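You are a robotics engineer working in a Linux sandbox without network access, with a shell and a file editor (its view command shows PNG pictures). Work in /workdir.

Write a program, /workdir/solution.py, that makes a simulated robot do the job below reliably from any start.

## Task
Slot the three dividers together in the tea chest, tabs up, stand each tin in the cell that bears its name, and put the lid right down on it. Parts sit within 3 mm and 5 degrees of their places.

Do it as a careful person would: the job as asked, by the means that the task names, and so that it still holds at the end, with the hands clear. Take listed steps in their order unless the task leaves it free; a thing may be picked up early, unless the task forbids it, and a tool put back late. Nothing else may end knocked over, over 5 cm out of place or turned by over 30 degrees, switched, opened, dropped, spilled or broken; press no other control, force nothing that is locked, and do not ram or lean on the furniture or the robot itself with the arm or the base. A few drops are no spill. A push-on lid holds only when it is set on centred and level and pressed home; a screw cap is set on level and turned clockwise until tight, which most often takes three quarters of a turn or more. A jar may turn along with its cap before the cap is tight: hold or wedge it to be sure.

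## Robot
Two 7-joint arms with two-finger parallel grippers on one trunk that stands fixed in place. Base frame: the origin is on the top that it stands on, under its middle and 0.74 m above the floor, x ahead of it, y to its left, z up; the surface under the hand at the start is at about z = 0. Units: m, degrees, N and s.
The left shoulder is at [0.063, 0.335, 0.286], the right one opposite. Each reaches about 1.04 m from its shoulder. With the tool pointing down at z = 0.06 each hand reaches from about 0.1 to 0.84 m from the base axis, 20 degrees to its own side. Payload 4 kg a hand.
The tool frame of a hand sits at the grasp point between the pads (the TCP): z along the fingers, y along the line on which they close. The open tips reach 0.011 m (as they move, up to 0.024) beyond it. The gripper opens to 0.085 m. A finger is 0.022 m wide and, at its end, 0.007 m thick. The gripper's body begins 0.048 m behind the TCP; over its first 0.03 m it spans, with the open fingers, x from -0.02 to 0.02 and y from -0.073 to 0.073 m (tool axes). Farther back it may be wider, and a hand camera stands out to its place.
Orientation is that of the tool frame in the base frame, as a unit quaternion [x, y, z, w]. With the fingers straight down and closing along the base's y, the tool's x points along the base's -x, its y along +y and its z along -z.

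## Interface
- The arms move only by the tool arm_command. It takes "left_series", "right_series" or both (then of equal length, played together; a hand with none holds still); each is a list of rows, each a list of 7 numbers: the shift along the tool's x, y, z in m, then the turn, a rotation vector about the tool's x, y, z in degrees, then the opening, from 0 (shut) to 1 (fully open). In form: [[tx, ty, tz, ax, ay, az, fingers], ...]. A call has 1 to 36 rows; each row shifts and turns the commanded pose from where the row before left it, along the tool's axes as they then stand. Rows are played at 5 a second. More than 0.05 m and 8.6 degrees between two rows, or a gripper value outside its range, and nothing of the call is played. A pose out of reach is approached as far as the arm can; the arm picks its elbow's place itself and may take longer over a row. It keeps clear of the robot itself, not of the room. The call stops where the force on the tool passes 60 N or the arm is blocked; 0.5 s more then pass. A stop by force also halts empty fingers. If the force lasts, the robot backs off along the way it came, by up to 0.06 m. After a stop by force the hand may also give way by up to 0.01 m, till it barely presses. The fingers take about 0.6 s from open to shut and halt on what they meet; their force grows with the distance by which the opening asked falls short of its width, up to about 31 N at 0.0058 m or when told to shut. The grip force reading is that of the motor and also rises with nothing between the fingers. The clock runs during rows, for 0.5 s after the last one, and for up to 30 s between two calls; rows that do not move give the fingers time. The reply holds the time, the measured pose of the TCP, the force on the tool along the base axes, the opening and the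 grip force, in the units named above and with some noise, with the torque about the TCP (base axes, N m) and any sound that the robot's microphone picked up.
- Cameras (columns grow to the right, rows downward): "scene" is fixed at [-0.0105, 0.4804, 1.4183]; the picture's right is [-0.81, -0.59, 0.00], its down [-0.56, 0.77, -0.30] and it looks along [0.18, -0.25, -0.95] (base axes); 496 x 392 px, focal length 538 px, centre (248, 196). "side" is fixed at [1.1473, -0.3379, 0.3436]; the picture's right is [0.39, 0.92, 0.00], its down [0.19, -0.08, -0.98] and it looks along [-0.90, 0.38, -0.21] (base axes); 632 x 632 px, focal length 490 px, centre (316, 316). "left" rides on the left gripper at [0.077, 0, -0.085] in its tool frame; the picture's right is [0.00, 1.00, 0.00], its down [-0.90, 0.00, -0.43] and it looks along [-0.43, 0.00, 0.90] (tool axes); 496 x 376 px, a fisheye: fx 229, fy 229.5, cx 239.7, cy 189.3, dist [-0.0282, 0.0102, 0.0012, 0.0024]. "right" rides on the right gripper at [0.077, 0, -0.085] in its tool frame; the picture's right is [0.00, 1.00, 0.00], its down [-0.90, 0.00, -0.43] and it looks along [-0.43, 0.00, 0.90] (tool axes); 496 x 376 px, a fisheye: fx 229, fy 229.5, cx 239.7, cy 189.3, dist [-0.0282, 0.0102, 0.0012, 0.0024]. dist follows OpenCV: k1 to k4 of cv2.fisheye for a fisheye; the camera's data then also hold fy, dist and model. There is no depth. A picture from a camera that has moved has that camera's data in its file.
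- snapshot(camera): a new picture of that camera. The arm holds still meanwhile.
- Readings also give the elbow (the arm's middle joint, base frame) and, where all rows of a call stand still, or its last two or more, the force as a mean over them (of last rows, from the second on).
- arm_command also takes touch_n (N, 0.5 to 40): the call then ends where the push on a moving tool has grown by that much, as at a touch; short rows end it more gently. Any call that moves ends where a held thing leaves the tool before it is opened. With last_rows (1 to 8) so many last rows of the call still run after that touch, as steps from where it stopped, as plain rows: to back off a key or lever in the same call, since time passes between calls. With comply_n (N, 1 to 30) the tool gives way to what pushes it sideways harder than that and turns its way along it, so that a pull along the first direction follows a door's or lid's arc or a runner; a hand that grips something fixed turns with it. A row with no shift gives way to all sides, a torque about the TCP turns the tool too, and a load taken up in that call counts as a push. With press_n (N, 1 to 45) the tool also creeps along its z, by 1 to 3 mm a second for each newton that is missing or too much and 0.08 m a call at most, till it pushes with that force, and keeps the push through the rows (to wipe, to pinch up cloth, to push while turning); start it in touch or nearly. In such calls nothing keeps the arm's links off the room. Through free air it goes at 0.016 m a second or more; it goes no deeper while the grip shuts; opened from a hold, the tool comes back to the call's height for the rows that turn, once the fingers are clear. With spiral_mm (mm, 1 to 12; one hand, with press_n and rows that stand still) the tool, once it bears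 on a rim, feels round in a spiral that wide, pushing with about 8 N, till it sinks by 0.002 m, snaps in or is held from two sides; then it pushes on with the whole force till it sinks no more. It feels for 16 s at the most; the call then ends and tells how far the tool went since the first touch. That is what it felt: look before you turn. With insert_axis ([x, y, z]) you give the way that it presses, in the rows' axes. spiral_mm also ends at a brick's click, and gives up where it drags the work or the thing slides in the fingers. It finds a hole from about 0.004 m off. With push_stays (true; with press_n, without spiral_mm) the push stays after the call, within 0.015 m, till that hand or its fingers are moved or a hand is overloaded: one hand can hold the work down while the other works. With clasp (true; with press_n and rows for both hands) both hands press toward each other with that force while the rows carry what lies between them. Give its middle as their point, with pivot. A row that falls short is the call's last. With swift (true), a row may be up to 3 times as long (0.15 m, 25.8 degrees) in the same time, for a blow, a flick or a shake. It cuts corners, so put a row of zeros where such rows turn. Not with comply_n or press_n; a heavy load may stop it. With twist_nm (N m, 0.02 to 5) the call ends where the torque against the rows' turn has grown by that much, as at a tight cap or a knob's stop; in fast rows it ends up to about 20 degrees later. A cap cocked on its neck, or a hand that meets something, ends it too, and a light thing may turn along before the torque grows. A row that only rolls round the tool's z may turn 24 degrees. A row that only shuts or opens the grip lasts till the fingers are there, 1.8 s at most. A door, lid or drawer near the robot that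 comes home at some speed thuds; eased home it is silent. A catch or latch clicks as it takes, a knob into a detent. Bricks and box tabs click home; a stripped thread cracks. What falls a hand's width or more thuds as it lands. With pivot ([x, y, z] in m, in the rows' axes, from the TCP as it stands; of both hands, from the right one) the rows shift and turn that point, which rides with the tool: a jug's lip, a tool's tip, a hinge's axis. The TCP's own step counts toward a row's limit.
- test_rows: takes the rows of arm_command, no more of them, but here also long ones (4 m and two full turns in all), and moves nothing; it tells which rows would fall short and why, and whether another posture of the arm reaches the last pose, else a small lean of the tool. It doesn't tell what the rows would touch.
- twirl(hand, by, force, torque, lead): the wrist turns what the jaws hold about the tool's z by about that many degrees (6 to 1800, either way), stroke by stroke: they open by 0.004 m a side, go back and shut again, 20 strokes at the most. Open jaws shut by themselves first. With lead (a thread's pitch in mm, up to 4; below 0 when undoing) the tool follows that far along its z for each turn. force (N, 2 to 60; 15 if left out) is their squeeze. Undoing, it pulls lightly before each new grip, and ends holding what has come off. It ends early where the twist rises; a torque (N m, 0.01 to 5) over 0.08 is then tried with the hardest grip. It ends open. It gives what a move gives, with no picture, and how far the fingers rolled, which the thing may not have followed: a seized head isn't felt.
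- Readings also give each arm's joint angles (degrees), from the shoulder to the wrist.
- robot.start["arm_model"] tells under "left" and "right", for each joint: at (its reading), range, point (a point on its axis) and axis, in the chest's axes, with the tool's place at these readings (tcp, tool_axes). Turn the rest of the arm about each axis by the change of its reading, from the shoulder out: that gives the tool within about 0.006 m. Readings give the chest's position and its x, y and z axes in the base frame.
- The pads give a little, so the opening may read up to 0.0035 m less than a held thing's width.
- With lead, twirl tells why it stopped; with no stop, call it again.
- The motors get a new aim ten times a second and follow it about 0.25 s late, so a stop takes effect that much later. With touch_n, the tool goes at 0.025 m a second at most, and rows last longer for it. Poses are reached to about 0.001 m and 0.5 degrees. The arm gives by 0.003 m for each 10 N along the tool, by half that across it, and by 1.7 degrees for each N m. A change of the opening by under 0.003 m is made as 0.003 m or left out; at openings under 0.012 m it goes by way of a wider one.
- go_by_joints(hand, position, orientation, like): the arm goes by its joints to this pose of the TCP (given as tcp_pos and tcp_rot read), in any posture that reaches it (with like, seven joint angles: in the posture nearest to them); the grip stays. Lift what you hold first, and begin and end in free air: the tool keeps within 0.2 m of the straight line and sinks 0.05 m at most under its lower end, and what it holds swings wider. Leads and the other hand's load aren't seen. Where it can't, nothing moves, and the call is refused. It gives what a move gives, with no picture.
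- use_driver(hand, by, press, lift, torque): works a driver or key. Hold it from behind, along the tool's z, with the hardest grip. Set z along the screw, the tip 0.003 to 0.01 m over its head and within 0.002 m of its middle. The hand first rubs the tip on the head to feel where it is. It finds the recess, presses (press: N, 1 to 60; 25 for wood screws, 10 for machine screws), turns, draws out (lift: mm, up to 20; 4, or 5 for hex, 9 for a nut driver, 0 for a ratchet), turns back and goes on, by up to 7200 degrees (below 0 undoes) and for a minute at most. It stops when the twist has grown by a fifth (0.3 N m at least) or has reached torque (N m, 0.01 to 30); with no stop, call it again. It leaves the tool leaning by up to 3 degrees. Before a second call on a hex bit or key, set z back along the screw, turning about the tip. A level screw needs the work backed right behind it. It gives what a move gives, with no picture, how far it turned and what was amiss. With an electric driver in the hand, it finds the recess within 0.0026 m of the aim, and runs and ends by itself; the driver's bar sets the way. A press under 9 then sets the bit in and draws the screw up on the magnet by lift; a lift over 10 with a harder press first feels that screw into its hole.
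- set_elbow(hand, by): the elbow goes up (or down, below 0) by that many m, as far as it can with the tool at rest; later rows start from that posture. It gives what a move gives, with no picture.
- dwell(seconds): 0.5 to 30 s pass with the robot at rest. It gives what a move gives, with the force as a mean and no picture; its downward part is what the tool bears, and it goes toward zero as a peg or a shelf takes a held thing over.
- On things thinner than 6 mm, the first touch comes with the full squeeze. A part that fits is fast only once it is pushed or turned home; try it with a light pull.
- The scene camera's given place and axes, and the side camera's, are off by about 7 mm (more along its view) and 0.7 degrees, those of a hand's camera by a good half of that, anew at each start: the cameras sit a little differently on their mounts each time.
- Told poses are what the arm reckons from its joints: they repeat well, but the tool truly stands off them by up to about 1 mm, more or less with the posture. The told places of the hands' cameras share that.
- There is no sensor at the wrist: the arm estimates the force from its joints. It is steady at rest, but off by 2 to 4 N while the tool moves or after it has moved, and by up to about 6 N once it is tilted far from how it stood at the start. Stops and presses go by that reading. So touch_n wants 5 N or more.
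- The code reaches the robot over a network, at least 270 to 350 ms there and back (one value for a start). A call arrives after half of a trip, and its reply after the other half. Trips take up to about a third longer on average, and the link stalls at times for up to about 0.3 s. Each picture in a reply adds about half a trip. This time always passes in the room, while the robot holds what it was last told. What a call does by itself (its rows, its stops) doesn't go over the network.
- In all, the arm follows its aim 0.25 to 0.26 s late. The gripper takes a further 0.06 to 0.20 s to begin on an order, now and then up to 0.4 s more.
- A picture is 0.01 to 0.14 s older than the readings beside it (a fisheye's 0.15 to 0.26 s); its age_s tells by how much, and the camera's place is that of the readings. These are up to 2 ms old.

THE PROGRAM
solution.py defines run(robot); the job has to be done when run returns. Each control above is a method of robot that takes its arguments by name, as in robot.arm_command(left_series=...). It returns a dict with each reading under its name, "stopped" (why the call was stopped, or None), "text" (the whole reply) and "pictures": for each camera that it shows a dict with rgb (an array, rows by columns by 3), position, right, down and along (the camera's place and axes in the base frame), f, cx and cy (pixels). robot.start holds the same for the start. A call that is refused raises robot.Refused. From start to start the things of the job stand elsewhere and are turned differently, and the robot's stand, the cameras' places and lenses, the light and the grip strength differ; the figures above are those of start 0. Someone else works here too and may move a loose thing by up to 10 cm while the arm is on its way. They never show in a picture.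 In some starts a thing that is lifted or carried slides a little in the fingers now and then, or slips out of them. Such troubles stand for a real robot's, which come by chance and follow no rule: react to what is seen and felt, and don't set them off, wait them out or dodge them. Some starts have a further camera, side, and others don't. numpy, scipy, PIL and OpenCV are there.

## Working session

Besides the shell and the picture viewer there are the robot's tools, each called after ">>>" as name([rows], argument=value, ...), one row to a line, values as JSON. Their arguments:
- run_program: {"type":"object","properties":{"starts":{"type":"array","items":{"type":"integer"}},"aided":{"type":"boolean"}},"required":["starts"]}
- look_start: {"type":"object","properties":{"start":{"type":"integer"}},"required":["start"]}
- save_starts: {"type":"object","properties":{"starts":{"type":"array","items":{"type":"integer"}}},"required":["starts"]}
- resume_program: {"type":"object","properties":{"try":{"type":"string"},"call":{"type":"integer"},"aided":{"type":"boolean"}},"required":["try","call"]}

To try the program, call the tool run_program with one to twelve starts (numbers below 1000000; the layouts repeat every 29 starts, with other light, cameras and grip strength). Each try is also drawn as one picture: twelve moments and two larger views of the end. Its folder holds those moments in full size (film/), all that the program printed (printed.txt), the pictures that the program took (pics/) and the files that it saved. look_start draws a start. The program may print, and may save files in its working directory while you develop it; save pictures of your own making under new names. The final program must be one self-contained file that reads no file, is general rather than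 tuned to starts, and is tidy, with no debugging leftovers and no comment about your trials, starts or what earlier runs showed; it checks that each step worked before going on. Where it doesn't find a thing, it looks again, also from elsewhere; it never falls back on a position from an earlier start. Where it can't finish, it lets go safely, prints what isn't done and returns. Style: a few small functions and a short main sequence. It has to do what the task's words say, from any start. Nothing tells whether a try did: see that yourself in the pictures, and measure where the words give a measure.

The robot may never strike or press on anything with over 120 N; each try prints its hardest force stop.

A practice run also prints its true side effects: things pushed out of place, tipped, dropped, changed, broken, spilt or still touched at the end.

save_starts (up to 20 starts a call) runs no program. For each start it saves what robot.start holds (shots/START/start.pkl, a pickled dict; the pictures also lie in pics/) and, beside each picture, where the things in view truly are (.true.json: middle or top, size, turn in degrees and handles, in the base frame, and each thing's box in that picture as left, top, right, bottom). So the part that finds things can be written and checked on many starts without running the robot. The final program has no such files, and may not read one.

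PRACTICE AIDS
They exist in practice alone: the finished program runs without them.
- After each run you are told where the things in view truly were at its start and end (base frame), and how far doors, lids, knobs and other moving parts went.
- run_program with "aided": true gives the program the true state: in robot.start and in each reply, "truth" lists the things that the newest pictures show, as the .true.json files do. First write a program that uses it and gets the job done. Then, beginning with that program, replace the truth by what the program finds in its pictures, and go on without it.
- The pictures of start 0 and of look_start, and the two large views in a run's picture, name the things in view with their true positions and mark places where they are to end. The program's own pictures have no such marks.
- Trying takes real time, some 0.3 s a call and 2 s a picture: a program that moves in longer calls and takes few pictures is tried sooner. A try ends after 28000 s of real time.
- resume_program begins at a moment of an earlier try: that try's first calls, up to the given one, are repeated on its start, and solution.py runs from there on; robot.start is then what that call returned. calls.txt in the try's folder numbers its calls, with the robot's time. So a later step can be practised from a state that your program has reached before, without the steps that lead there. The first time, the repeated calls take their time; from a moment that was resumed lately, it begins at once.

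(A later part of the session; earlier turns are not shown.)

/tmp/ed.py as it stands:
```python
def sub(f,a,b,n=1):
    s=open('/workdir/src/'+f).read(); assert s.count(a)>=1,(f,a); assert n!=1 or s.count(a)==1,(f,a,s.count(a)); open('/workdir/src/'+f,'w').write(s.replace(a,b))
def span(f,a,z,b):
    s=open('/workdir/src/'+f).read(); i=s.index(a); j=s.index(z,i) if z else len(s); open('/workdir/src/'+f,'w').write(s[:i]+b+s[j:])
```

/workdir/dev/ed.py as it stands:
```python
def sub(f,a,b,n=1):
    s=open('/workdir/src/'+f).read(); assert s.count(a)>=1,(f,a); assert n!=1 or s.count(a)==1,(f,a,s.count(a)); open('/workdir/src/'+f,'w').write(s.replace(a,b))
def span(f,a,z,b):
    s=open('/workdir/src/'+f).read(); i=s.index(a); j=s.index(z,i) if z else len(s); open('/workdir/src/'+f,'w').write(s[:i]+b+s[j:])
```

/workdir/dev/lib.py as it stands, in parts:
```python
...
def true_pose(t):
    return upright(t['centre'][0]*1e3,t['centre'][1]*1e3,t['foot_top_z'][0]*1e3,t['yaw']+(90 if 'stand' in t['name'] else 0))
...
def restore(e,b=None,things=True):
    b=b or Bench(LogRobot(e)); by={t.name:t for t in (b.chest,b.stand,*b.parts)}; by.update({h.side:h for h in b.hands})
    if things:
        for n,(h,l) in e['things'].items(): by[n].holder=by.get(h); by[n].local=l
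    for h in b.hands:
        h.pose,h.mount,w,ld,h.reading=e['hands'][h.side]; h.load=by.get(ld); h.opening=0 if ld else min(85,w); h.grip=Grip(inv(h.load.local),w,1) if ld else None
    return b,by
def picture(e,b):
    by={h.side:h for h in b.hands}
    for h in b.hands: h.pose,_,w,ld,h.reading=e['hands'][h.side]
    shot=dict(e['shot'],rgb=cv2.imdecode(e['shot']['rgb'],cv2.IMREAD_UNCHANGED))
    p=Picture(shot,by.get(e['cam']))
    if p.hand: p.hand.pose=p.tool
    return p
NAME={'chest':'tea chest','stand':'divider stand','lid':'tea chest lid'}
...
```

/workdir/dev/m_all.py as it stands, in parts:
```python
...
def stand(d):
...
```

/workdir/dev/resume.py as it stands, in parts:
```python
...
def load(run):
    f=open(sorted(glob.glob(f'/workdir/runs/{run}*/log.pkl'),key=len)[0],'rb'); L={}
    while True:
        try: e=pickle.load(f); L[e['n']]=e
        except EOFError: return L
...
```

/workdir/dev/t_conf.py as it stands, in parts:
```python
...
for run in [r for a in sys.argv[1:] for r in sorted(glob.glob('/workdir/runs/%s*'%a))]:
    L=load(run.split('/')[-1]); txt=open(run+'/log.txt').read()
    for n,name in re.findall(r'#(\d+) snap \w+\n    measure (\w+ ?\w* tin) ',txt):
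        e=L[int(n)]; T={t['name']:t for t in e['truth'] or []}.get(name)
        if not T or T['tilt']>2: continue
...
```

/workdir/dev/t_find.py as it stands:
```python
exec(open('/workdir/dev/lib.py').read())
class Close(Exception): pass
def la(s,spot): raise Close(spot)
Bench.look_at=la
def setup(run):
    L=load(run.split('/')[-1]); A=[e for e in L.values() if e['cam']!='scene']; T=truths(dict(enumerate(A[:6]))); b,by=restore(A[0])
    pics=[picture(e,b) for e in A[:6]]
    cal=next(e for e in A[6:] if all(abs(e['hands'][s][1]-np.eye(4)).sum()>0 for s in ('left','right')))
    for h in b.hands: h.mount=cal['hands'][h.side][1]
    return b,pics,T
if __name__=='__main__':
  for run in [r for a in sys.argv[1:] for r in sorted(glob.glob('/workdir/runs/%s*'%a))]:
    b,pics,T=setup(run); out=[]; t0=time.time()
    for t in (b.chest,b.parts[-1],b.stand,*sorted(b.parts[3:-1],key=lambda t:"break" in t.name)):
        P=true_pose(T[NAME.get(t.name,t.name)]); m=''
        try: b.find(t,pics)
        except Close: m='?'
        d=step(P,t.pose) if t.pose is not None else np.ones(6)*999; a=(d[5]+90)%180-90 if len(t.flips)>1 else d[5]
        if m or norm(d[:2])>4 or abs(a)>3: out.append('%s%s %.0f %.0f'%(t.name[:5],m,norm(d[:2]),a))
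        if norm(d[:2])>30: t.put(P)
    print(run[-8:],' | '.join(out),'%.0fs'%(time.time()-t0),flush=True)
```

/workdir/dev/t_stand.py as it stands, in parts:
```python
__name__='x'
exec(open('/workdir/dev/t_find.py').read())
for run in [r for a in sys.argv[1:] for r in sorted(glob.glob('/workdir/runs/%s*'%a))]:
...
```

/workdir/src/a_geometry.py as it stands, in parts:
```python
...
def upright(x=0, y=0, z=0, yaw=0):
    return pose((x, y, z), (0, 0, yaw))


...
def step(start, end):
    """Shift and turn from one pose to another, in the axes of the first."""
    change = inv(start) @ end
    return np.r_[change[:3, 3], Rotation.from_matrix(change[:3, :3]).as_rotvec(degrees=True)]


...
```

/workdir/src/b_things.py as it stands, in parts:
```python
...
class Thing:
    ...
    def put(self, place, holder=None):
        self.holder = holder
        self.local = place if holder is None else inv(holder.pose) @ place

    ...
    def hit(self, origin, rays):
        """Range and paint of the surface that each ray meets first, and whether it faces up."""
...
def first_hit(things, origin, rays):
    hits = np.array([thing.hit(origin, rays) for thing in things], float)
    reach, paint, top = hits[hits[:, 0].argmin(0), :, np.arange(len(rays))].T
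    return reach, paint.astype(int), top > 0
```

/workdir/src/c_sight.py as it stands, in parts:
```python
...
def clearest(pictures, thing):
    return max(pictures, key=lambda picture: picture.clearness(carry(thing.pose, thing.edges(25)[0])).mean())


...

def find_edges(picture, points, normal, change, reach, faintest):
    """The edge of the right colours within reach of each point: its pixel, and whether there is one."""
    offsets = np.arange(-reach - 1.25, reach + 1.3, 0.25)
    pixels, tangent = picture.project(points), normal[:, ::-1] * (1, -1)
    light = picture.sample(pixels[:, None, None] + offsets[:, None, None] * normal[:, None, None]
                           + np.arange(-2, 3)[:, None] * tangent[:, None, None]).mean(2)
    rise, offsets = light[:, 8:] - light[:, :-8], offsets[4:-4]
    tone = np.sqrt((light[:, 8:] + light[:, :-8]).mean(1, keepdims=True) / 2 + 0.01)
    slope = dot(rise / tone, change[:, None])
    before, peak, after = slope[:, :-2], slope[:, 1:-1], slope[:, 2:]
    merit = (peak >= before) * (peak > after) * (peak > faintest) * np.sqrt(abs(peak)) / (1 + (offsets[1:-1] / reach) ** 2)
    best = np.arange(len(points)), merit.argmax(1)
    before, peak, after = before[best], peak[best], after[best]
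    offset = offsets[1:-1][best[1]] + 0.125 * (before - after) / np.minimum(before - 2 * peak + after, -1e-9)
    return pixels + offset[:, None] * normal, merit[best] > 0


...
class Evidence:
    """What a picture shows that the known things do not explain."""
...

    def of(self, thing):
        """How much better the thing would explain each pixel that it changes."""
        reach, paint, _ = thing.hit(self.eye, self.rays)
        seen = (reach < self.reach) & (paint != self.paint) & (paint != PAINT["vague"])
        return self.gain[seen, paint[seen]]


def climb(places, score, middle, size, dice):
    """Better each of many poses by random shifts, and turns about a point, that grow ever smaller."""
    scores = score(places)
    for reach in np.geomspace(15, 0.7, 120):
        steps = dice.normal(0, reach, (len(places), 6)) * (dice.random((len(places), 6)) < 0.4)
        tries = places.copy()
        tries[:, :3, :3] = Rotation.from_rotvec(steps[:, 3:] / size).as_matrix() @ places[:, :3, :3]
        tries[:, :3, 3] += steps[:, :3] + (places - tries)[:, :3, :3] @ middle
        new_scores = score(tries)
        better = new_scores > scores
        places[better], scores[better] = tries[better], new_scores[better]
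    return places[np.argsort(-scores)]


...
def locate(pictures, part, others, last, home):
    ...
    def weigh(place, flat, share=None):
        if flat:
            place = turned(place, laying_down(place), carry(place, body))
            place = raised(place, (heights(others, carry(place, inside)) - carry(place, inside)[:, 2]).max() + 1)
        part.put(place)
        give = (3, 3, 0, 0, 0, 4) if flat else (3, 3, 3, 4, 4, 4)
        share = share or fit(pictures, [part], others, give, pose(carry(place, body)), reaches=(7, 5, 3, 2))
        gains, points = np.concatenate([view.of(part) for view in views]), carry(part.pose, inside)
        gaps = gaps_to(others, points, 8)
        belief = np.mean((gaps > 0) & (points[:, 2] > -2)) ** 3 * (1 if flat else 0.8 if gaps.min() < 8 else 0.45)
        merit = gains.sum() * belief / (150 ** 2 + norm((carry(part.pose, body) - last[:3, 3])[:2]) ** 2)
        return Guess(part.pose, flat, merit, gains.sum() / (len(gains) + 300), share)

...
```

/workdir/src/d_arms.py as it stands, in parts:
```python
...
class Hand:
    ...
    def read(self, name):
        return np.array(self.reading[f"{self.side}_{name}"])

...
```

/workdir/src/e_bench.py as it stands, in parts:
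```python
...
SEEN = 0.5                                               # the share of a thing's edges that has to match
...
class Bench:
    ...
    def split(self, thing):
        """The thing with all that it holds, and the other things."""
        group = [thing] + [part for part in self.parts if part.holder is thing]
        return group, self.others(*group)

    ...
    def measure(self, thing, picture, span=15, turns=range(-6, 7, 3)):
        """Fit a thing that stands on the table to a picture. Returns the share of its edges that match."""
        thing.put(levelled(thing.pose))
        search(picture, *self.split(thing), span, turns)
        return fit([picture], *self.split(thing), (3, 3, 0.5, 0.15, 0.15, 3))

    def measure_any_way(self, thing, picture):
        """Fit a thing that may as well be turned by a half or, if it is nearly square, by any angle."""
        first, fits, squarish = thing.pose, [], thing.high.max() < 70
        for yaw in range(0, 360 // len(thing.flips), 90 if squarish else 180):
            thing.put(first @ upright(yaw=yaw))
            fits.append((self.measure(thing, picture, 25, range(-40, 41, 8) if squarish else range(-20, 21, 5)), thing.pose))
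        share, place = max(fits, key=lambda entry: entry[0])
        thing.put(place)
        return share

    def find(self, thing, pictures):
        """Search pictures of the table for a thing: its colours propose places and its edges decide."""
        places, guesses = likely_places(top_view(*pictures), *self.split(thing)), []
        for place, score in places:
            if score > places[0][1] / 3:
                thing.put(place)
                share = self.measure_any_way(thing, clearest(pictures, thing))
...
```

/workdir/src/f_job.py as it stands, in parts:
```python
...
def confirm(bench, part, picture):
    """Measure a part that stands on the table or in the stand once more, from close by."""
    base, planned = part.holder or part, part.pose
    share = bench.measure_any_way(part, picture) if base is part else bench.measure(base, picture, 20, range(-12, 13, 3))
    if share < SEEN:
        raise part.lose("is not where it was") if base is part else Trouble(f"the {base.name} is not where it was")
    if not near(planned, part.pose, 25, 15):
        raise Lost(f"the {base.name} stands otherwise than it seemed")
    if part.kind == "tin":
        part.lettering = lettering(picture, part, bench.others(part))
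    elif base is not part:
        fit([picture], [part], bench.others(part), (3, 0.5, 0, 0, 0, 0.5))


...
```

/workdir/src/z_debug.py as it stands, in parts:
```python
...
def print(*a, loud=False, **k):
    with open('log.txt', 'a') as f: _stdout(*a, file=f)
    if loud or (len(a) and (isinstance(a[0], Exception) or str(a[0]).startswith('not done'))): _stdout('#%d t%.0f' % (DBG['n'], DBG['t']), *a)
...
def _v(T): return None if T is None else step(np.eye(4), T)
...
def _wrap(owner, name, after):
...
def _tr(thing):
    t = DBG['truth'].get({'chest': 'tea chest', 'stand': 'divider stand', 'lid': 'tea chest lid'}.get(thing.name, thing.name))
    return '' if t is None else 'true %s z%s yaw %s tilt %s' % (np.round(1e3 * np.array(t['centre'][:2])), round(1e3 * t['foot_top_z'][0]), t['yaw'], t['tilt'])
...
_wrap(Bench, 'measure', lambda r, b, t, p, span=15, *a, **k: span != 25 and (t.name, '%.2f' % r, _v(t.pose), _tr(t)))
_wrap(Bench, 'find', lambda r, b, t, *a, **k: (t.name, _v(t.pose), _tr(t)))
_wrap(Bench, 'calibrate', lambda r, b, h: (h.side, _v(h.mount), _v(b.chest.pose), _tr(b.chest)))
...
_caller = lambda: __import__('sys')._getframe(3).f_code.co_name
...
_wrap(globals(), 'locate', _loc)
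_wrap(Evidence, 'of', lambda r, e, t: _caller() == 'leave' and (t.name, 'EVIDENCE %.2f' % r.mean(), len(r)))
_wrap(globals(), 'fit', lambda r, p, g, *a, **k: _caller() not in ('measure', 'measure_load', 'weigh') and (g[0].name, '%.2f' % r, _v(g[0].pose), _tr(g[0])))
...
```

```bash
cd /workdir; export OMP_NUM_THREADS=1 OPENBLAS_NUM_THREADS=1; cat dev/t_conf.py | head -30; python - <<'EOF'
exec(open('/workdir/dev/ed.py').read())
sub('c_sight.py','''    def of(self, thing):
        """How much better the thing would explain each pixel that it changes."""
        reach, paint, _ = thing.hit(self.eye, self.rays)''','''    def of(self, *things):
        """How much better the things would explain each pixel that they change."""
        reach, paint, _ = first_hit(things, self.eye, self.rays)''')
EOF
cat > dev/t_stand2.py <<'EOF'
__name__='x'
exec(open('/workdir/dev/t_find.py').read())
import re
def both(b,t,pic,P):
    out=[]; g,o=b.split(t); t0=time.time(); ev=Evidence(pic,o)
    for flip in 0,180:
        t.put(P@upright(yaw=flip)); sh=b.measure(t,pic,25,range(-20,21,5)); e=ev.of(*g)
        out.append((sh,e.sum(),e.sum()/(len(e)+300)))
    t.put(P)
    (a,ea,ma),(c,ec,mc)=out
    return '%.2f/%.2f %.2f/%.2f'%(a,c,ma,mc)
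for run in [r for a in sys.argv[1:] for r in sorted(glob.glob('/workdir/runs/%s*'%a))]:
    b,pics,T=setup(run)
    for t in (b.chest,b.stand,*b.parts[3:]): t.put(true_pose(T[NAME.get(t.name,t.name)]))
    out=[both(b,t,clearest(pics,t),t.pose) for t in (b.chest,b.stand)]
    L=load(run.split('/')[-1]); txt=open(run+'/log.txt').read()
    for n in re.findall(r'#(\d+) snap \w+\n    measure stand',txt)[:3]:
        e=L[int(n)]; b,by=restore(e); pic=picture(e,b); t=[t for t in e['truth'] if 'stand' in t['name']]
        if t: out.append(both(b,b.stand,pic,true_pose(t[0])))
    print(run[-7:],' | '.join(out),flush=True)
EOF
(python dev/t_stand2.py 016 017 > /tmp/a.txt &  python dev/t_stand2.py 018 > /tmp/b.txt; wait); cat /tmp/a.txt /tmp/b.txt
```

```text
exec(open('/workdir/dev/lib.py').read())
import re
dice=np.random.default_rng(1); bad=tot=0; S=[]
for run in [r for a in sys.argv[1:] for r in sorted(glob.glob('/workdir/runs/%s*'%a))]:
    L=load(run.split('/')[-1]); txt=open(run+'/log.txt').read()
    for n,name in re.findall(r'#(\d+) snap \w+\n    measure (\w+ ?\w* tin) ',txt):
        e=L[int(n)]; T={t['name']:t for t in e['truth'] or []}.get(name)
        if not T or T['tilt']>2: continue
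        b,by=restore(e); pic=picture(e,b); t=by[name]; P=true_pose(T)
        if pic.tool[2,3]>170 or norm(pic.tool[:2,3]-P[:2,3])>70: continue
        for k in range(2):
            t.put(P@upright(*dice.normal(0,6,2),0,dice.uniform(-90,90))); s=b.measure_any_way(t,pic); d=step(P,t.pose); a=(d[5]+90)%180-90; tot+=1; S.append(s)
            if norm(d[:2])>2.5 or abs(a)>2.5 or s<.55:
                t.put(P); s0=b.measure(t,pic,3,[0]); bad+=1; print(run[-10:],n,name,'%.2f'%s,d[:2].round(),round(a),'true %.2f'%s0)
print(bad,'of',tot,np.percentile(S,[0,5,25,50]))
start58 0.99/0.65 2.15/0.76 | 0.81/0.65 1.69/1.49 | 0.81/0.65 1.76/1.52 | 0.67/0.57 1.96/1.60 | 0.96/0.71 1.75/1.50
start59 0.91/0.48 2.16/0.76 | 0.77/0.58 1.81/1.48 | 0.84/0.73 1.68/1.44 | 0.75/0.66 1.96/1.65 | 0.92/0.71 1.52/1.19
start60 0.97/0.57 2.03/0.87 | 0.76/0.65 1.75/1.53 | 0.78/0.64 1.78/1.63 | 0.78/0.70 1.84/1.55 | 0.91/0.69 1.79/1.55
start61 0.98/0.50 2.18/0.75 | 0.80/0.64 1.81/1.68 | 0.79/0.61 1.74/1.54 | 0.80/0.67 1.76/1.40 | 0.98/0.79 1.33/1.13
start62 0.95/0.62 2.12/0.86 | 0.81/0.62 1.82/1.57 | 0.70/0.60 1.89/1.60 | 0.78/0.67 1.85/1.57 | 0.90/0.69 1.77/1.45
start63 0.96/0.59 2.08/0.81 | 0.73/0.69 1.62/1.45 | 0.76/0.61 1.73/1.52 | 0.69/0.63 1.94/1.64 | 0.93/0.72 1.63/1.41
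start64 0.96/0.34 2.15/0.53 | 0.79/0.67 1.88/1.59 | 0.79/0.70 1.88/1.62 | 0.74/0.59 2.02/1.67 | 0.90/0.67 1.64/1.30
start65 0.92/0.49 2.17/0.87 | 0.80/0.65 1.83/1.60 | 0.82/0.68 1.93/1.60 | 0.78/0.66 1.92/1.57 | 0.96/0.74 1.54/1.20
start66 0.95/0.52 2.13/0.93 | 0.70/0.55 1.66/1.37 | 0.77/0.68 1.71/1.52 | 0.75/0.62 2.00/1.64 | 0.90/0.67 1.72/1.46
start67 0.98/0.43 2.13/0.79 | 0.84/0.67 1.67/1.58 | 0.77/0.60 1.94/1.76 | 0.76/0.66 2.06/1.78 | 0.91/0.72 1.74/1.39
start68 0.94/0.53 2.11/0.91 | 0.81/0.65 1.81/1.47 | 0.80/0.66 1.58/1.37 | 0.82/0.69 1.80/1.70 | 0.86/0.64 1.65/1.36
start69 0.91/0.33 2.07/0.72 | 0.80/0.60 1.87/1.58 | 0.78/0.67 1.80/1.53 | 0.75/0.64 1.95/1.72 | 0.87/0.65 1.72/1.41
start70 0.99/0.59 2.17/0.80 | 0.71/0.52 1.81/1.57 | 0.72/0.60 1.91/1.62 | 0.70/0.59 1.95/1.59 | 0.88/0.65 1.70/1.37
start71 0.92/0.54 2.06/0.93 | 0.77/0.60 1.74/1.46 | 0.78/0.60 1.93/1.66 | 0.77/0.68 1.88/1.55 | 0.91/0.68 1.69/1.45
start72 0.92/0.33 2.08/0.76 | 0.75/0.61 1.86/1.57 | 0.79/0.66 1.79/1.54 | 0.76/0.69 2.00/1.66 | 0.95/0.73 1.76/1.49
start73 0.95/0.49 2.12/0.83 | 0.66/0.65 1.69/1.48 | 0.79/0.65 1.91/1.62 | 0.81/0.69 1.84/1.53 | 0.95/0.68 1.74/1.45
start74 0.99/0.56 2.21/0.62 | 0.85/0.68 1.61/1.25 | 0.83/0.67 1.80/1.61 | 0.79/0.69 1.91/1.64 | 0.93/0.78 1.65/1.36
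start75 0.96/0.58 2.10/0.89 | 0.83/0.66 1.89/1.57 | 0.74/0.63 1.84/1.63 | 0.68/0.65 1.90/1.67 | 0.89/0.68 1.74/1.50
start76 0.99/0.57 2.12/0.94 | 0.88/0.64 1.71/1.57 | 0.77/0.60 1.83/1.58 | 0.82/0.69 1.83/1.49 | 0.97/0.78 1.52/1.24
start77 0.88/0.49 2.05/0.84 | 0.77/0.73 1.80/1.55 | 0.77/0.65 1.87/1.57 | 0.78/0.64 1.81/1.65
```

```bash
cd /workdir; export OMP_NUM_THREADS=1 OPENBLAS_NUM_THREADS=1; python - <<'EOF'
exec(open('/workdir/dev/ed.py').read())
span('e_bench.py','    def measure_any_way','    def find','''    def measure_any_way(self, thing, picture):
        """Fit a thing that may be turned by a half or, if it is nearly square, by any angle.

        Where its two ends differ, the colours help to tell them apart.
        """
        first, fits, squarish, (group, others) = thing.pose, [], thing.high.max() < 70, self.split(thing)
        view = Evidence(picture, others) if len(thing.flips) == 1 else None
        for yaw in range(0, 360 // len(thing.flips), 90 if squarish else 180):
            thing.put(first @ upright(yaw=yaw))
            share = self.measure(thing, picture, 25, range(-40, 41, 8) if squarish else range(-20, 21, 5))
            fits.append((share + (mean_gain(view.of(*group)) if view else 0), share, thing.pose))
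        _, share, place = max(fits, key=lambda entry: entry[0])
        thing.put(place)
        return share

''')
sub('c_sight.py','''def climb(places''','''def mean_gain(gains):
    """The mean of the pixels' gains; few pixels count for less."""
    return gains.sum() / (len(gains) + 300)


def climb(places''')
sub('c_sight.py','gains.sum() / (len(gains) + 300), share)','mean_gain(gains), share)')
sub('f_job.py','''    share = bench.measure_any_way(part, picture) if base is part else bench.measure(base, picture, 20, range(-12, 13, 3))
    if share < SEEN:''','''    if bench.measure_any_way(base, picture) < SEEN:''')
sub('z_debug.py',"_wrap(Bench, 'find'","_wrap(Bench, 'measure_any_way', lambda r, b, t, p: _caller() == 'confirm' and (t.name, '%.2f' % r, _v(t.pose), _tr(t)))\n_wrap(Bench, 'find'")
sub('z_debug.py',"lambda r, e, t: _caller() == 'leave'","lambda r, e, t, *a: _caller() == 'leave'")
EOF
cat > dev/t_stand3.py <<'EOF'
__name__='x'
exec(open('/workdir/dev/t_find.py').read())
import re
dice=np.random.default_rng(0)
for run in [r for a in sys.argv[1:] for r in sorted(glob.glob('/workdir/runs/%s*'%a))]:
    L=load(run.split('/')[-1]); txt=open(run+'/log.txt').read(); out=[]
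    for n in re.findall(r'#(\d+) snap \w+\n    measure stand',txt)[:3]:
        e=L[int(n)]; b,by=restore(e); pic=picture(e,b); t=[t for t in e['truth'] if 'stand' in t['name']]
        if t:
            P=true_pose(t[0]); b.stand.put(P@upright(*dice.normal(0,4,2),0,dice.normal(0,3)+180*dice.integers(2))); t0=time.time()
            s=b.measure_any_way(b.stand,pic); d=step(P,b.stand.pose); out.append('%.2f %.1f %.1f %.0fs'%(s,norm(d[:2]),d[5],time.time()-t0))
    print(run[-7:],' | '.join(out),flush=True)
EOF
(python dev/t_stand3.py 016 017 > /tmp/a.txt &  python dev/t_stand3.py 018 > /tmp/b.txt; python dev/t_find.py 018_start77 018_start73 >> /tmp/b.txt; wait); cat /tmp/a.txt /tmp/b.txt; sh dev/build.sh
```

```text
start58 0.82 1.1 -0.1 6s | 0.67 1.1 -0.3 5s | 0.96 1.4 -0.2 4s
start59 0.84 2.2 0.1 5s | 0.75 1.5 0.1 4s | 0.92 2.2 0.3 4s
start60 0.78 2.6 0.2 6s | 0.78 2.2 0.2 5s | 0.92 2.3 0.1 4s
start61 0.79 1.0 -0.2 6s | 0.80 0.7 -0.5 5s | 0.98 0.7 0.6 3s
start62 0.70 1.1 -0.1 5s | 0.78 1.3 0.2 5s | 0.90 1.5 0.1 4s
start63 0.76 2.4 -0.1 6s | 0.69 2.0 -0.3 4s | 0.92 1.8 -0.3 4s
start64 0.79 0.6 0.2 5s | 0.74 0.6 0.2 5s | 0.90 0.7 0.2 4s
start65 0.81 0.4 -0.0 4s | 0.77 0.2 0.2 5s | 0.97 0.4 0.0 3s
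start66 0.77 1.7 0.7 5s | 0.76 0.9 -0.2 5s | 0.90 1.5 -0.5 3s
start67 0.77 1.4 0.4 5s | 0.77 1.0 0.5 5s | 0.92 0.9 0.4 4s
start68 0.80 2.8 -0.2 5s | 0.82 1.3 -0.1 5s | 0.86 2.8 -0.1 4s
start69 0.78 1.8 0.0 5s | 0.74 1.9 0.2 5s | 0.87 1.6 0.1 4s
start70 0.72 0.5 0.4 6s | 0.71 1.7 0.6 5s | 0.85 0.8 -0.3 4s
start71 0.79 0.8 -0.2 5s | 0.74 0.6 -0.0 5s | 0.91 0.7 -0.1 3s
start72 0.79 1.3 0.4 5s | 0.77 1.0 0.4 4s | 0.95 1.8 0.6 3s
start73 0.80 0.3 0.1 6s | 0.81 1.1 -0.0 5s | 0.86 3.5 -0.1 3s
start74 0.83 0.8 0.6 5s | 0.79 0.4 -0.3 5s | 0.92 0.5 -0.2 4s
start75 0.74 0.9 0.4 5s | 0.67 0.8 0.4 5s | 0.89 1.5 -0.4 4s
start76 0.78 1.1 -0.2 6s | 0.82 1.1 -0.2 4s | 0.97 1.4 -0.1 4s
start77 0.77 0.9 -0.5 5s | 0.77 0.6 0.6 5s
_start77  36s
_start73  35s
1608 solution.py
```

>>> run_program(starts=[77,78,79,80,81,82,83,84,85,86], aided=true)

```text
start 77: the program ran to its end; ended at 283 s after 68 calls; force stops 0; side effects: tc under is still touched; picture: runs/019_start77/film.png
truly, at the start (base frame, m): tea chest middle [0.395, 0.005, 0.027], turned -170.0 degrees; mint tin middle [0.353, 0.397, 0.031], turned 90.0 degrees; assam tin middle [0.336, 0.27, 0.031], turned 74.0 degrees; earl grey tin middle [0.193, 0.251, 0.031], turned 76.0 degrees; lemon tin middle [0.396, 0.155, 0.031], turned -123.0 degrees; rooibos tin middle [0.22, 0.359, 0.031], turned 143.0 degrees; breakfast tin middle [0.439, 0.443, 0.031], turned -29.0 degrees; twin tab divider middle [0.23, -0.209, 0.035], turned -166.0 degrees; long divider middle [0.22, -0.165, 0.035], turned -166.0 degrees; middle tab divider middle [0.241, -0.253, 0.035], turned -166.0 degrees; tea chest lid middle [0.398, -0.449, 0.028], turned 146.0 degrees; divider stand middle [0.23, -0.209, 0.011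], turned 104.0 degrees
truly, at the end (base frame, m): tea chest middle [0.395, 0.005, 0.027], turned -170.0 degrees; mint tin middle [0.353, 0.397, 0.031], turned 90.0 degrees; assam tin middle [0.336, 0.27, 0.031], turned 74.0 degrees; earl grey tin middle [0.193, 0.251, 0.031], turned 76.0 degrees; lemon tin middle [0.396, 0.155, 0.031], turned -123.0 degrees; rooibos tin middle [0.22, 0.359, 0.031], turned 143.0 degrees; breakfast tin middle [0.439, 0.443, 0.031], turned -29.0 degrees; twin tab divider middle [0.313, -0.159, 0.072], turned 15.0 degrees; long divider middle [0.214, -0.165, 0.035], turned -167.0 degrees; middle tab divider middle [0.241, -0.253, 0.035], turned -167.0 degrees; tea chest lid middle [0.398, -0.449, 0.028], turned 146.0 degrees; divider stand middle [0.23, -0.209, 0.011], turned 103.0 degrees; mug middle [0.06, 0.55, 0.048], turned -140.0 degrees
#42 t164 the twin tab divider slipped out of the fingers
#68 t283 there is no room for the hands
#68 t283 there is no room for the hands
#68 t283 there is no room for the hands
#68 t283 there is no room for the hands
#68 t283 there is no room for the hands
#68 t283 there is no room for the hands
#68 t283 there is no room for the hands
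#68 t283 there is no room for the hands
#68 t283 there is no room for the hands
#68 t283 there is no room for the hands
#68 t283 there is no room for the hands
#68 t283 there is no room for the hands
#68 t283 there is no room for the hands
#68 t283 there is no room for the hands
#68 t283 there is no room for the hands
#68 t283 not done: twin tab divider, long divider, middle tab divider, lemon tin, rooibos tin, breakfast tin, mint tin, assam tin, earl grey tin, lid

start 78: the program ran to its end; ended at 780 s after 247 calls; force stops 0; side effects: none; picture: runs/019_start78/film.png
truly, at the start (base frame, m): tea chest middle [0.329, -0.006, 0.027], turned 78.0 degrees; mint tin middle [0.409, 0.464, 0.031], turned 96.0 degrees; assam tin middle [0.375, 0.348, 0.031], turned 38.0 degrees; earl grey tin middle [0.116, 0.109, 0.031], turned -120.0 degrees; lemon tin middle [0.31, 0.262, 0.031], turned -119.0 degrees; rooibos tin middle [0.19, 0.242, 0.031], turned -162.0 degrees; breakfast tin middle [0.542, 0.291, 0.031], turned 31.0 degrees; twin tab divider middle [0.29, -0.213, 0.035], turned -177.0 degrees; long divider middle [0.287, -0.168, 0.035], turned -177.0 degrees; middle tab divider middle [0.292, -0.258, 0.035], turned -177.0 degrees; tea chest lid middle [0.35, -0.434, 0.028], turned 28.0 degrees; divider stand middle [0.29, -0.213, 0.011], turned 93.0 degrees
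truly, at the end (base frame, m): tea chest middle [0.38, -0.022, 0.027], turned 79.0 degrees; mint tin middle [0.394, -0.106, 0.041], turned -101.0 degrees; assam tin middle [0.404, -0.047, 0.041], turned 79.0 degrees; earl grey tin middle [0.421, 0.032, 0.041], turned -101.0 degrees; lemon tin middle [0.335, -0.094, 0.041], turned -101.0 degrees; rooibos tin middle [0.346, -0.035, 0.041], turned -101.0 degrees; breakfast tin middle [0.361, 0.042, 0.041], turned 79.0 degrees; twin tab divider middle [0.369, -0.078, 0.039], turned 169.0 degrees; long divider middle [0.38, -0.022, 0.039], turned 79.0 degrees; middle tab divider middle [0.383, -0.007, 0.039], turned 169.0 degrees; tea chest lid middle [0.38, -0.021, 0.074], turned 79.0 degrees; divider stand middle [0.29, -0.213, 0.011], turned 93.0 degrees; mug middle [0.06, -0.55, 0.048], turned -140.0 degrees
#24 t75 the left camera's views of the chest disagree

start 79: the program ran to its end; ended at 737 s after 230 calls; force stops 0; side effects: none; picture: runs/019_start79/film.png
truly, at the start (base frame, m): tea chest middle [0.268, 0.062, 0.027], turned -153.0 degrees; mint tin middle [0.231, -0.379, 0.031], turned 35.0 degrees; assam tin middle [0.252, -0.248, 0.031], turned -103.0 degrees; earl grey tin middle [0.373, -0.164, 0.031], turned -120.0 degrees; lemon tin middle [0.226, -0.135, 0.031], turned -137.0 degrees; rooibos tin middle [0.448, -0.326, 0.031], turned 2.0 degrees; breakfast tin middle [0.126, -0.229, 0.031], turned 81.0 degrees; twin tab divider middle [0.302, 0.286, 0.035], turned -2.0 degrees; long divider middle [0.301, 0.241, 0.035], turned -2.0 degrees; middle tab divider middle [0.304, 0.331, 0.035], turned -2.0 degrees; tea chest lid middle [0.49, 0.395, 0.028], turned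 85.0 degrees; divider stand middle [0.302, 0.286, 0.011], turned -92.0 degrees; mug middle [0.59, 0.6, 0.048], turned 40.0 degrees
truly, at the end (base frame, m): tea chest middle [0.268, 0.062, 0.027], turned -153.0 degrees; mint tin middle [0.323, 0.125, 0.041], turned 27.0 degrees; assam tin middle [0.274, 0.098, 0.041], turned 25.0 degrees; earl grey tin middle [0.203, 0.062, 0.041], turned 27.0 degrees; lemon tin middle [0.353, 0.07, 0.041], turned 27.0 degrees; rooibos tin middle [0.3, 0.043, 0.041], turned -152.0 degrees; breakfast tin middle [0.23, 0.008, 0.041], turned 27.0 degrees; twin tab divider middle [0.319, 0.088, 0.039], turned -63.0 degrees; long divider middle [0.268, 0.062, 0.039], turned -153.0 degrees; middle tab divider middle [0.254, 0.055, 0.039], turned -62.0 degrees; tea chest lid middle [0.269, 0.061, 0.074], turned 27.0 degrees; mug middle [0.59, -0.5, 0.048], turned 40.0 degrees; mug middle [0.59, 0.6, 0.048], turned 40.0 degrees; divider stand middle [0.302, 0.286, 0.011], turned -92.0 degrees

start 80: the program ran to its end; ended at 753 s after 237 calls; force stops 0; side effects: none; picture: runs/019_start80/film.png
truly, at the start (base frame, m): tea chest middle [0.333, 0.043, 0.027], turned 92.0 degrees; mint tin middle [0.234, 0.477, 0.031], turned 119.0 degrees; assam tin middle [0.379, 0.318, 0.031], turned 11.0 degrees; earl grey tin middle [0.213, 0.224, 0.031], turned 132.0 degrees; lemon tin middle [0.456, 0.125, 0.031], turned 78.0 degrees; rooibos tin middle [0.222, 0.333, 0.031], turned -90.0 degrees; breakfast tin middle [0.392, 0.461, 0.031], turned 112.0 degrees; twin tab divider middle [0.422, -0.17, 0.035], turned -171.0 degrees; long divider middle [0.415, -0.126, 0.035], turned -171.0 degrees; middle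 tab divider middle [0.429, -0.215, 0.035], turned -171.0 degrees; tea chest lid middle [0.434, -0.398, 0.028], turned -63.0 degrees; divider stand middle [0.422, -0.17, 0.011], turned 99.0 degrees
truly, at the end (base frame, m): tea chest middle [0.347, 0.105, 0.027], turned 93.0 degrees; mint tin middle [0.382, 0.027, 0.041], turned 92.0 degrees; assam tin middle [0.379, 0.086, 0.041], turned 93.0 degrees; earl grey tin middle [0.375, 0.165, 0.041], turned 93.0 degrees; lemon tin middle [0.321, 0.024, 0.041], turned 93.0 degrees; rooibos tin middle [0.319, 0.083, 0.041], turned -87.0 degrees; breakfast tin middle [0.315, 0.161, 0.041], turned 92.0 degrees; twin tab divider middle [0.35, 0.047, 0.039], turned -177.0 degrees; long divider middle [0.347, 0.105, 0.039], turned 93.0 degrees; middle tab divider middle [0.346, 0.12, 0.039], turned -177.0 degrees; tea chest lid middle [0.348, 0.105, 0.074], turned -87.0 degrees; mug middle [0.06, -0.5, 0.048], turned -140.0 degrees; mug middle [0.06, 0.6, 0.048], turned -140.0 degrees; divider stand middle [0.422, -0.17, 0.011], turned 99.0 degrees
#24 t75 the left camera's views of the chest disagree

start 81: the program ran to its end; ended at 710 s after 232 calls; force stops 0; side effects: none; picture: runs/019_start81/film.png
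truly, at the start (base frame, m): tea chest middle [0.364, -0.039, 0.027], turned 176.0 degrees; mint tin middle [0.536, -0.404, 0.031], turned 8.0 degrees; assam tin middle [0.333, -0.272, 0.031], turned 169.0 degrees; earl grey tin middle [0.481, -0.208, 0.031], turned 55.0 degrees; lemon tin middle [0.208, -0.235, 0.031], turned 145.0 degrees; rooibos tin middle [0.304, -0.382, 0.031], turned -8.0 degrees; breakfast tin middle [0.192, -0.432, 0.031], turned 78.0 degrees; twin tab divider middle [0.326, 0.16, 0.035], turned -5.0 degrees; long divider middle [0.323, 0.115, 0.035], turned -5.0 degrees; middle tab divider middle [0.33, 0.205, 0.035], turned -5.0 degrees; tea chest lid middle [0.331, 0.374, 0.028], turned -101.0 degrees; divider stand middle [0.326, 0.16, 0.011], turned -95.0 degrees
truly, at the end (base frame, m): tea chest middle [0.364, -0.039, 0.027], turned 176.0 degrees; mint tin middle [0.446, -0.014, 0.041], turned -4.0 degrees; assam tin middle [0.387, -0.01, 0.041], turned 176.0 degrees; earl grey tin middle [0.308, -0.004, 0.041], turned 176.0 degrees; lemon tin middle [0.44, -0.076, 0.041], turned 177.0 degrees; rooibos tin middle [0.383, -0.071, 0.041], turned -5.0 degrees; breakfast tin middle [0.303, -0.064, 0.041], turned 175.0 degrees; twin tab divider middle [0.421, -0.043, 0.039], turned -95.0 degrees; long divider middle [0.364, -0.039, 0.039], turned 176.0 degrees; middle tab divider middle [0.348, -0.037, 0.039], turned -94.0 degrees; tea chest lid middle [0.364, -0.04, 0.074], turned 176.0 degrees; mug middle [0.59, 0.5, 0.048], turned 40.0 degrees; mug middle [0.59, -0.6, 0.048], turned 40.0 degrees; divider stand middle [0.326, 0.161, 0.011], turned -96.0 degrees

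start 82: the program ran to its end; ended at 777 s after 237 calls; force stops 0; side effects: none; picture: runs/019_start82/film.png
truly, at the start (base frame, m): tea chest middle [0.307, -0.011, 0.027], turned 86.0 degrees; mint tin middle [0.162, 0.375, 0.031], turned 67.0 degrees; assam tin middle [0.409, 0.342, 0.031], turned 24.0 degrees; earl grey tin middle [0.164, 0.104, 0.031], turned 9.0 degrees; lemon tin middle [0.251, 0.194, 0.031], turned 142.0 degrees; rooibos tin middle [0.122, 0.201, 0.031], turned 0.0 degrees; breakfast tin middle [0.298, 0.429, 0.031], turned -40.0 degrees; twin tab divider middle [0.363, -0.211, 0.035], turned 180.0 degrees; long divider middle [0.363, -0.166, 0.035], turned 180.0 degrees; middle tab divider middle [0.363, -0.256, 0.035], turned 180.0 degrees; tea chest lid middle [0.407, -0.395, 0.028], turned -163.0 degrees; divider stand middle [0.363, -0.211, 0.011], turned 90.0 degrees
truly, at the end (base frame, m): tea chest middle [0.307, -0.011, 0.027], turned 86.0 degrees; mint tin middle [0.333, -0.093, 0.041], turned -94.0 degrees; assam tin middle [0.337, -0.033, 0.041], turned 86.0 degrees; earl grey tin middle [0.343, 0.046, 0.041], turned 86.0 degrees; lemon tin middle [0.271, -0.09, 0.041], turned -94.0 degrees; rooibos tin middle [0.275, -0.029, 0.041], turned 86.0 degrees; breakfast tin middle [0.282, 0.051, 0.041], turned -95.0 degrees; twin tab divider middle [0.303, -0.068, 0.039], turned 176.0 degrees; long divider middle [0.307, -0.011, 0.039], turned 86.0 degrees; middle tab divider middle [0.308, 0.005, 0.039], turned 176.0 degrees; tea chest lid middle [0.307, -0.011, 0.074], turned -94.0 degrees; divider stand middle [0.363, -0.211, 0.011], turned 90.0 degrees; mug middle [0.06, -0.55, 0.048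], turned -140.0 degrees; mug middle [0.06, 0.55, 0.048], turned -140.0 degrees
#139 t462 the breakfast tin was missed by the fingers

start 83: the program ran to its end; ended at 726 s after 231 calls; force stops 0; side effects: none; picture: runs/019_start83/film.png
truly, at the start (base frame, m): tea chest middle [0.387, 0.076, 0.027], turned -6.0 degrees; mint tin middle [0.371, 0.346, 0.031], turned -125.0 degrees; assam tin middle [0.279, 0.262, 0.031], turned 35.0 degrees; earl grey tin middle [0.151, 0.183, 0.031], turned 39.0 degrees; lemon tin middle [0.439, 0.23, 0.031], turned -11.0 degrees; rooibos tin middle [0.19, 0.392, 0.031], turned 33.0 degrees; breakfast tin middle [0.489, 0.533, 0.031], turned -138.0 degrees; twin tab divider middle [0.357, -0.169, 0.035], turned -158.0 degrees; long divider middle [0.34, -0.127, 0.035], turned -158.0 degrees; middle tab divider middle [0.373, -0.21, 0.035], turned -158.0 degrees; tea chest lid middle [0.377, -0.372, 0.028], turned -160.0 degrees; divider stand middle [0.357, -0.169, 0.011], turned 112.0 degrees
truly, at the end (base frame, m): tea chest middle [0.386, 0.075, 0.027], turned -6.0 degrees; mint tin middle [0.304, 0.053, 0.041], turned -6.0 degrees; assam tin middle [0.363, 0.045, 0.041], turned -6.0 degrees; earl grey tin middle [0.442, 0.039, 0.041], turned -6.0 degrees; lemon tin middle [0.311, 0.113, 0.041], turned -6.0 degrees; rooibos tin middle [0.369, 0.108, 0.041], turned -6.0 degrees; breakfast tin middle [0.449, 0.099, 0.041], turned 174.0 degrees; twin tab divider middle [0.329, 0.081, 0.039], turned 84.0 degrees; long divider middle [0.386, 0.075, 0.039], turned -6.0 degrees; middle tab divider middle [0.402, 0.073, 0.039], turned 84.0 degrees; tea chest lid middle [0.387, 0.075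, 0.074], turned 174.0 degrees; mug middle [0.06, -0.5, 0.048], turned -140.0 degrees; mug middle [0.06, 0.6, 0.048], turned -140.0 degrees; divider stand middle [0.357, -0.168, 0.011], turned 112.0 degrees

start 84: the program ran to its end; ended at 739 s after 223 calls; force stops 0; side effects: none; picture: runs/019_start84/film.png
truly, at the start (base frame, m): tea chest middle [0.313, 0.142, 0.027], turned -85.0 degrees; mint tin middle [0.526, -0.167, 0.031], turned 104.0 degrees; assam tin middle [0.272, -0.184, 0.031], turned -105.0 degrees; earl grey tin middle [0.549, 0.107, 0.031], turned -63.0 degrees; lemon tin middle [0.184, -0.021, 0.031], turned -3.0 degrees; rooibos tin middle [0.484, 0.001, 0.031], turned -94.0 degrees; breakfast tin middle [0.149, -0.232, 0.031], turned -116.0 degrees; twin tab divider middle [0.406, 0.385, 0.035], turned 1.0 degrees; long divider middle [0.407, 0.34, 0.035], turned 1.0 degrees; middle tab divider middle [0.405, 0.43, 0.035], turned 1.0 degrees; tea chest lid middle [0.288, 0.599, 0.028], turned -119.0 degrees; divider stand middle [0.406, 0.385, 0.011], turned -89.0 degrees; mug middle [0.59, 0.7, 0.048], turned 40.0 degrees
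truly, at the end (base frame, m): tea chest middle [0.313, 0.142, 0.027], turned -85.0 degrees; mint tin middle [0.277, 0.22, 0.041], turned -85.0 degrees; assam tin middle [0.282, 0.161, 0.041], turned 94.0 degrees; earl grey tin middle [0.289, 0.081, 0.041], turned 94.0 degrees; lemon tin middle [0.338, 0.224, 0.041], turned 94.0 degrees; rooibos tin middle [0.343, 0.165, 0.041], turned -85.0 degrees; breakfast tin middle [0.35, 0.085, 0.041], turned 95.0 degrees; twin tab divider middle [0.309, 0.2, 0.039], turned 5.0 degrees; long divider middle [0.314, 0.143, 0.039], turned -85.0 degrees; middle tab divider middle [0.315, 0.127, 0.039], turned 5.0 degrees; tea chest lid middle [0.314, 0.143, 0.074], turned 95.0 degrees; divider stand middle [0.406, 0.386, 0.011], turned -89.0 degrees; mug middle [0.59, -0.4, 0.048], turned 40.0 degrees; mug middle [0.59, 0.7, 0.048], turned 40.0 degrees

start 85: the program ran to its end; ended at 720 s after 221 calls; force stops 0; side effects: none; picture: runs/019_start85/film.png
truly, at the start (base frame, m): tea chest middle [0.384, -0.03, 0.027], turned 4.0 degrees; mint tin middle [0.524, -0.408, 0.031], turned 4.0 degrees; assam tin middle [0.261, -0.294, 0.031], turned 88.0 degrees; earl grey tin middle [0.449, -0.17, 0.031], turned 8.0 degrees; lemon tin middle [0.3, -0.197, 0.031], turned 99.0 degrees; rooibos tin middle [0.418, -0.277, 0.031], turned 131.0 degrees; breakfast tin middle [0.173, -0.35, 0.031], turned 57.0 degrees; twin tab divider middle [0.445, 0.151, 0.035], turned 9.0 degrees; long divider middle [0.452, 0.107, 0.035], turned 9.0 degrees; middle tab divider middle [0.439, 0.196, 0.035], turned 9.0 degrees; tea chest lid middle [0.386, 0.407, 0.028], turned -177.0 degrees; divider stand middle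 [0.445, 0.151, 0.011], turned -81.0 degrees; mug middle [0.59, -0.6, 0.048], turned 40.0 degrees
truly, at the end (base frame, m): tea chest middle [0.384, -0.03, 0.027], turned 4.0 degrees; mint tin middle [0.306, -0.066, 0.041], turned 5.0 degrees; assam tin middle [0.364, -0.063, 0.041], turned 3.0 degrees; earl grey tin middle [0.443, -0.057, 0.041], turned 5.0 degrees; lemon tin middle [0.302, -0.007, 0.041], turned 4.0 degrees; rooibos tin middle [0.359, 0.0, 0.041], turned -175.0 degrees; breakfast tin middle [0.439, 0.005, 0.041], turned -175.0 degrees; twin tab divider middle [0.326, -0.035, 0.039], turned -85.0 degrees; long divider middle [0.384, -0.031, 0.039], turned 4.0 degrees; middle tab divider middle [0.399, -0.029, 0.039], turned -85.0 degrees; tea chest lid middle [0.383, -0.031, 0.074], turned -176.0 degrees; mug middle [0.59, 0.5, 0.048], turned 40.0 degrees; mug middle [0.59, -0.6, 0.048], turned 40.0 degrees; divider stand middle [0.445, 0.151, 0.011], turned -81.0 degrees

start 86: the program ran to its end; ended at 855 s after 253 calls; force stops 0; side effects: none; picture: runs/019_start86/film.png
truly, at the start (base frame, m): tea chest middle [0.332, 0.059, 0.027], turned -89.0 degrees; mint tin middle [0.353, -0.33, 0.031], turned -58.0 degrees; assam tin middle [0.25, -0.25, 0.031], turned 32.0 degrees; earl grey tin middle [0.536, 0.011, 0.031], turned -65.0 degrees; lemon tin middle [0.17, -0.016, 0.031], turned 20.0 degrees; rooibos tin middle [0.488, -0.288, 0.031], turned -145.0 degrees; breakfast tin middle [0.25, -0.408, 0.031], turned -169.0 degrees; twin tab divider middle [0.275, 0.272, 0.035], turned 3.0 degrees; long divider middle [0.277, 0.227, 0.035], turned 3.0 degrees; middle tab divider middle [0.273, 0.317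, 0.035], turned 3.0 degrees; tea chest lid middle [0.233, 0.499, 0.028], turned -70.0 degrees; divider stand middle [0.275, 0.272, 0.011], turned -87.0 degrees
truly, at the end (base frame, m): tea chest middle [0.332, 0.059, 0.027], turned -89.0 degrees; mint tin middle [0.3, 0.139, 0.041], turned 91.0 degrees; assam tin middle [0.3, 0.079, 0.041], turned -89.0 degrees; earl grey tin middle [0.302, -0.001, 0.041], turned 92.0 degrees; lemon tin middle [0.36, 0.139, 0.041], turned -89.0 degrees; rooibos tin middle [0.362, 0.081, 0.041], turned -89.0 degrees; breakfast tin middle [0.363, 0.001, 0.041], turned -89.0 degrees; twin tab divider middle [0.331, 0.117, 0.039], turned 1.0 degrees; long divider middle [0.332, 0.059, 0.039], turned -89.0 degrees; middle tab divider middle [0.332, 0.044, 0.039], turned 1.0 degrees; tea chest lid middle [0.332, 0.059, 0.074], turned 91.0 degrees; mug middle [0.59, -0.5, 0.048], turned 40.0 degrees; mug middle [0.59, 0.6, 0.048], turned 40.0 degrees; divider stand middle [0.275, 0.272, 0.011], turned -87.0 degrees
#109 t373 the rooibos tin slipped out of the fingers
#201 t669 the earl grey tin slipped out of the fingers
```

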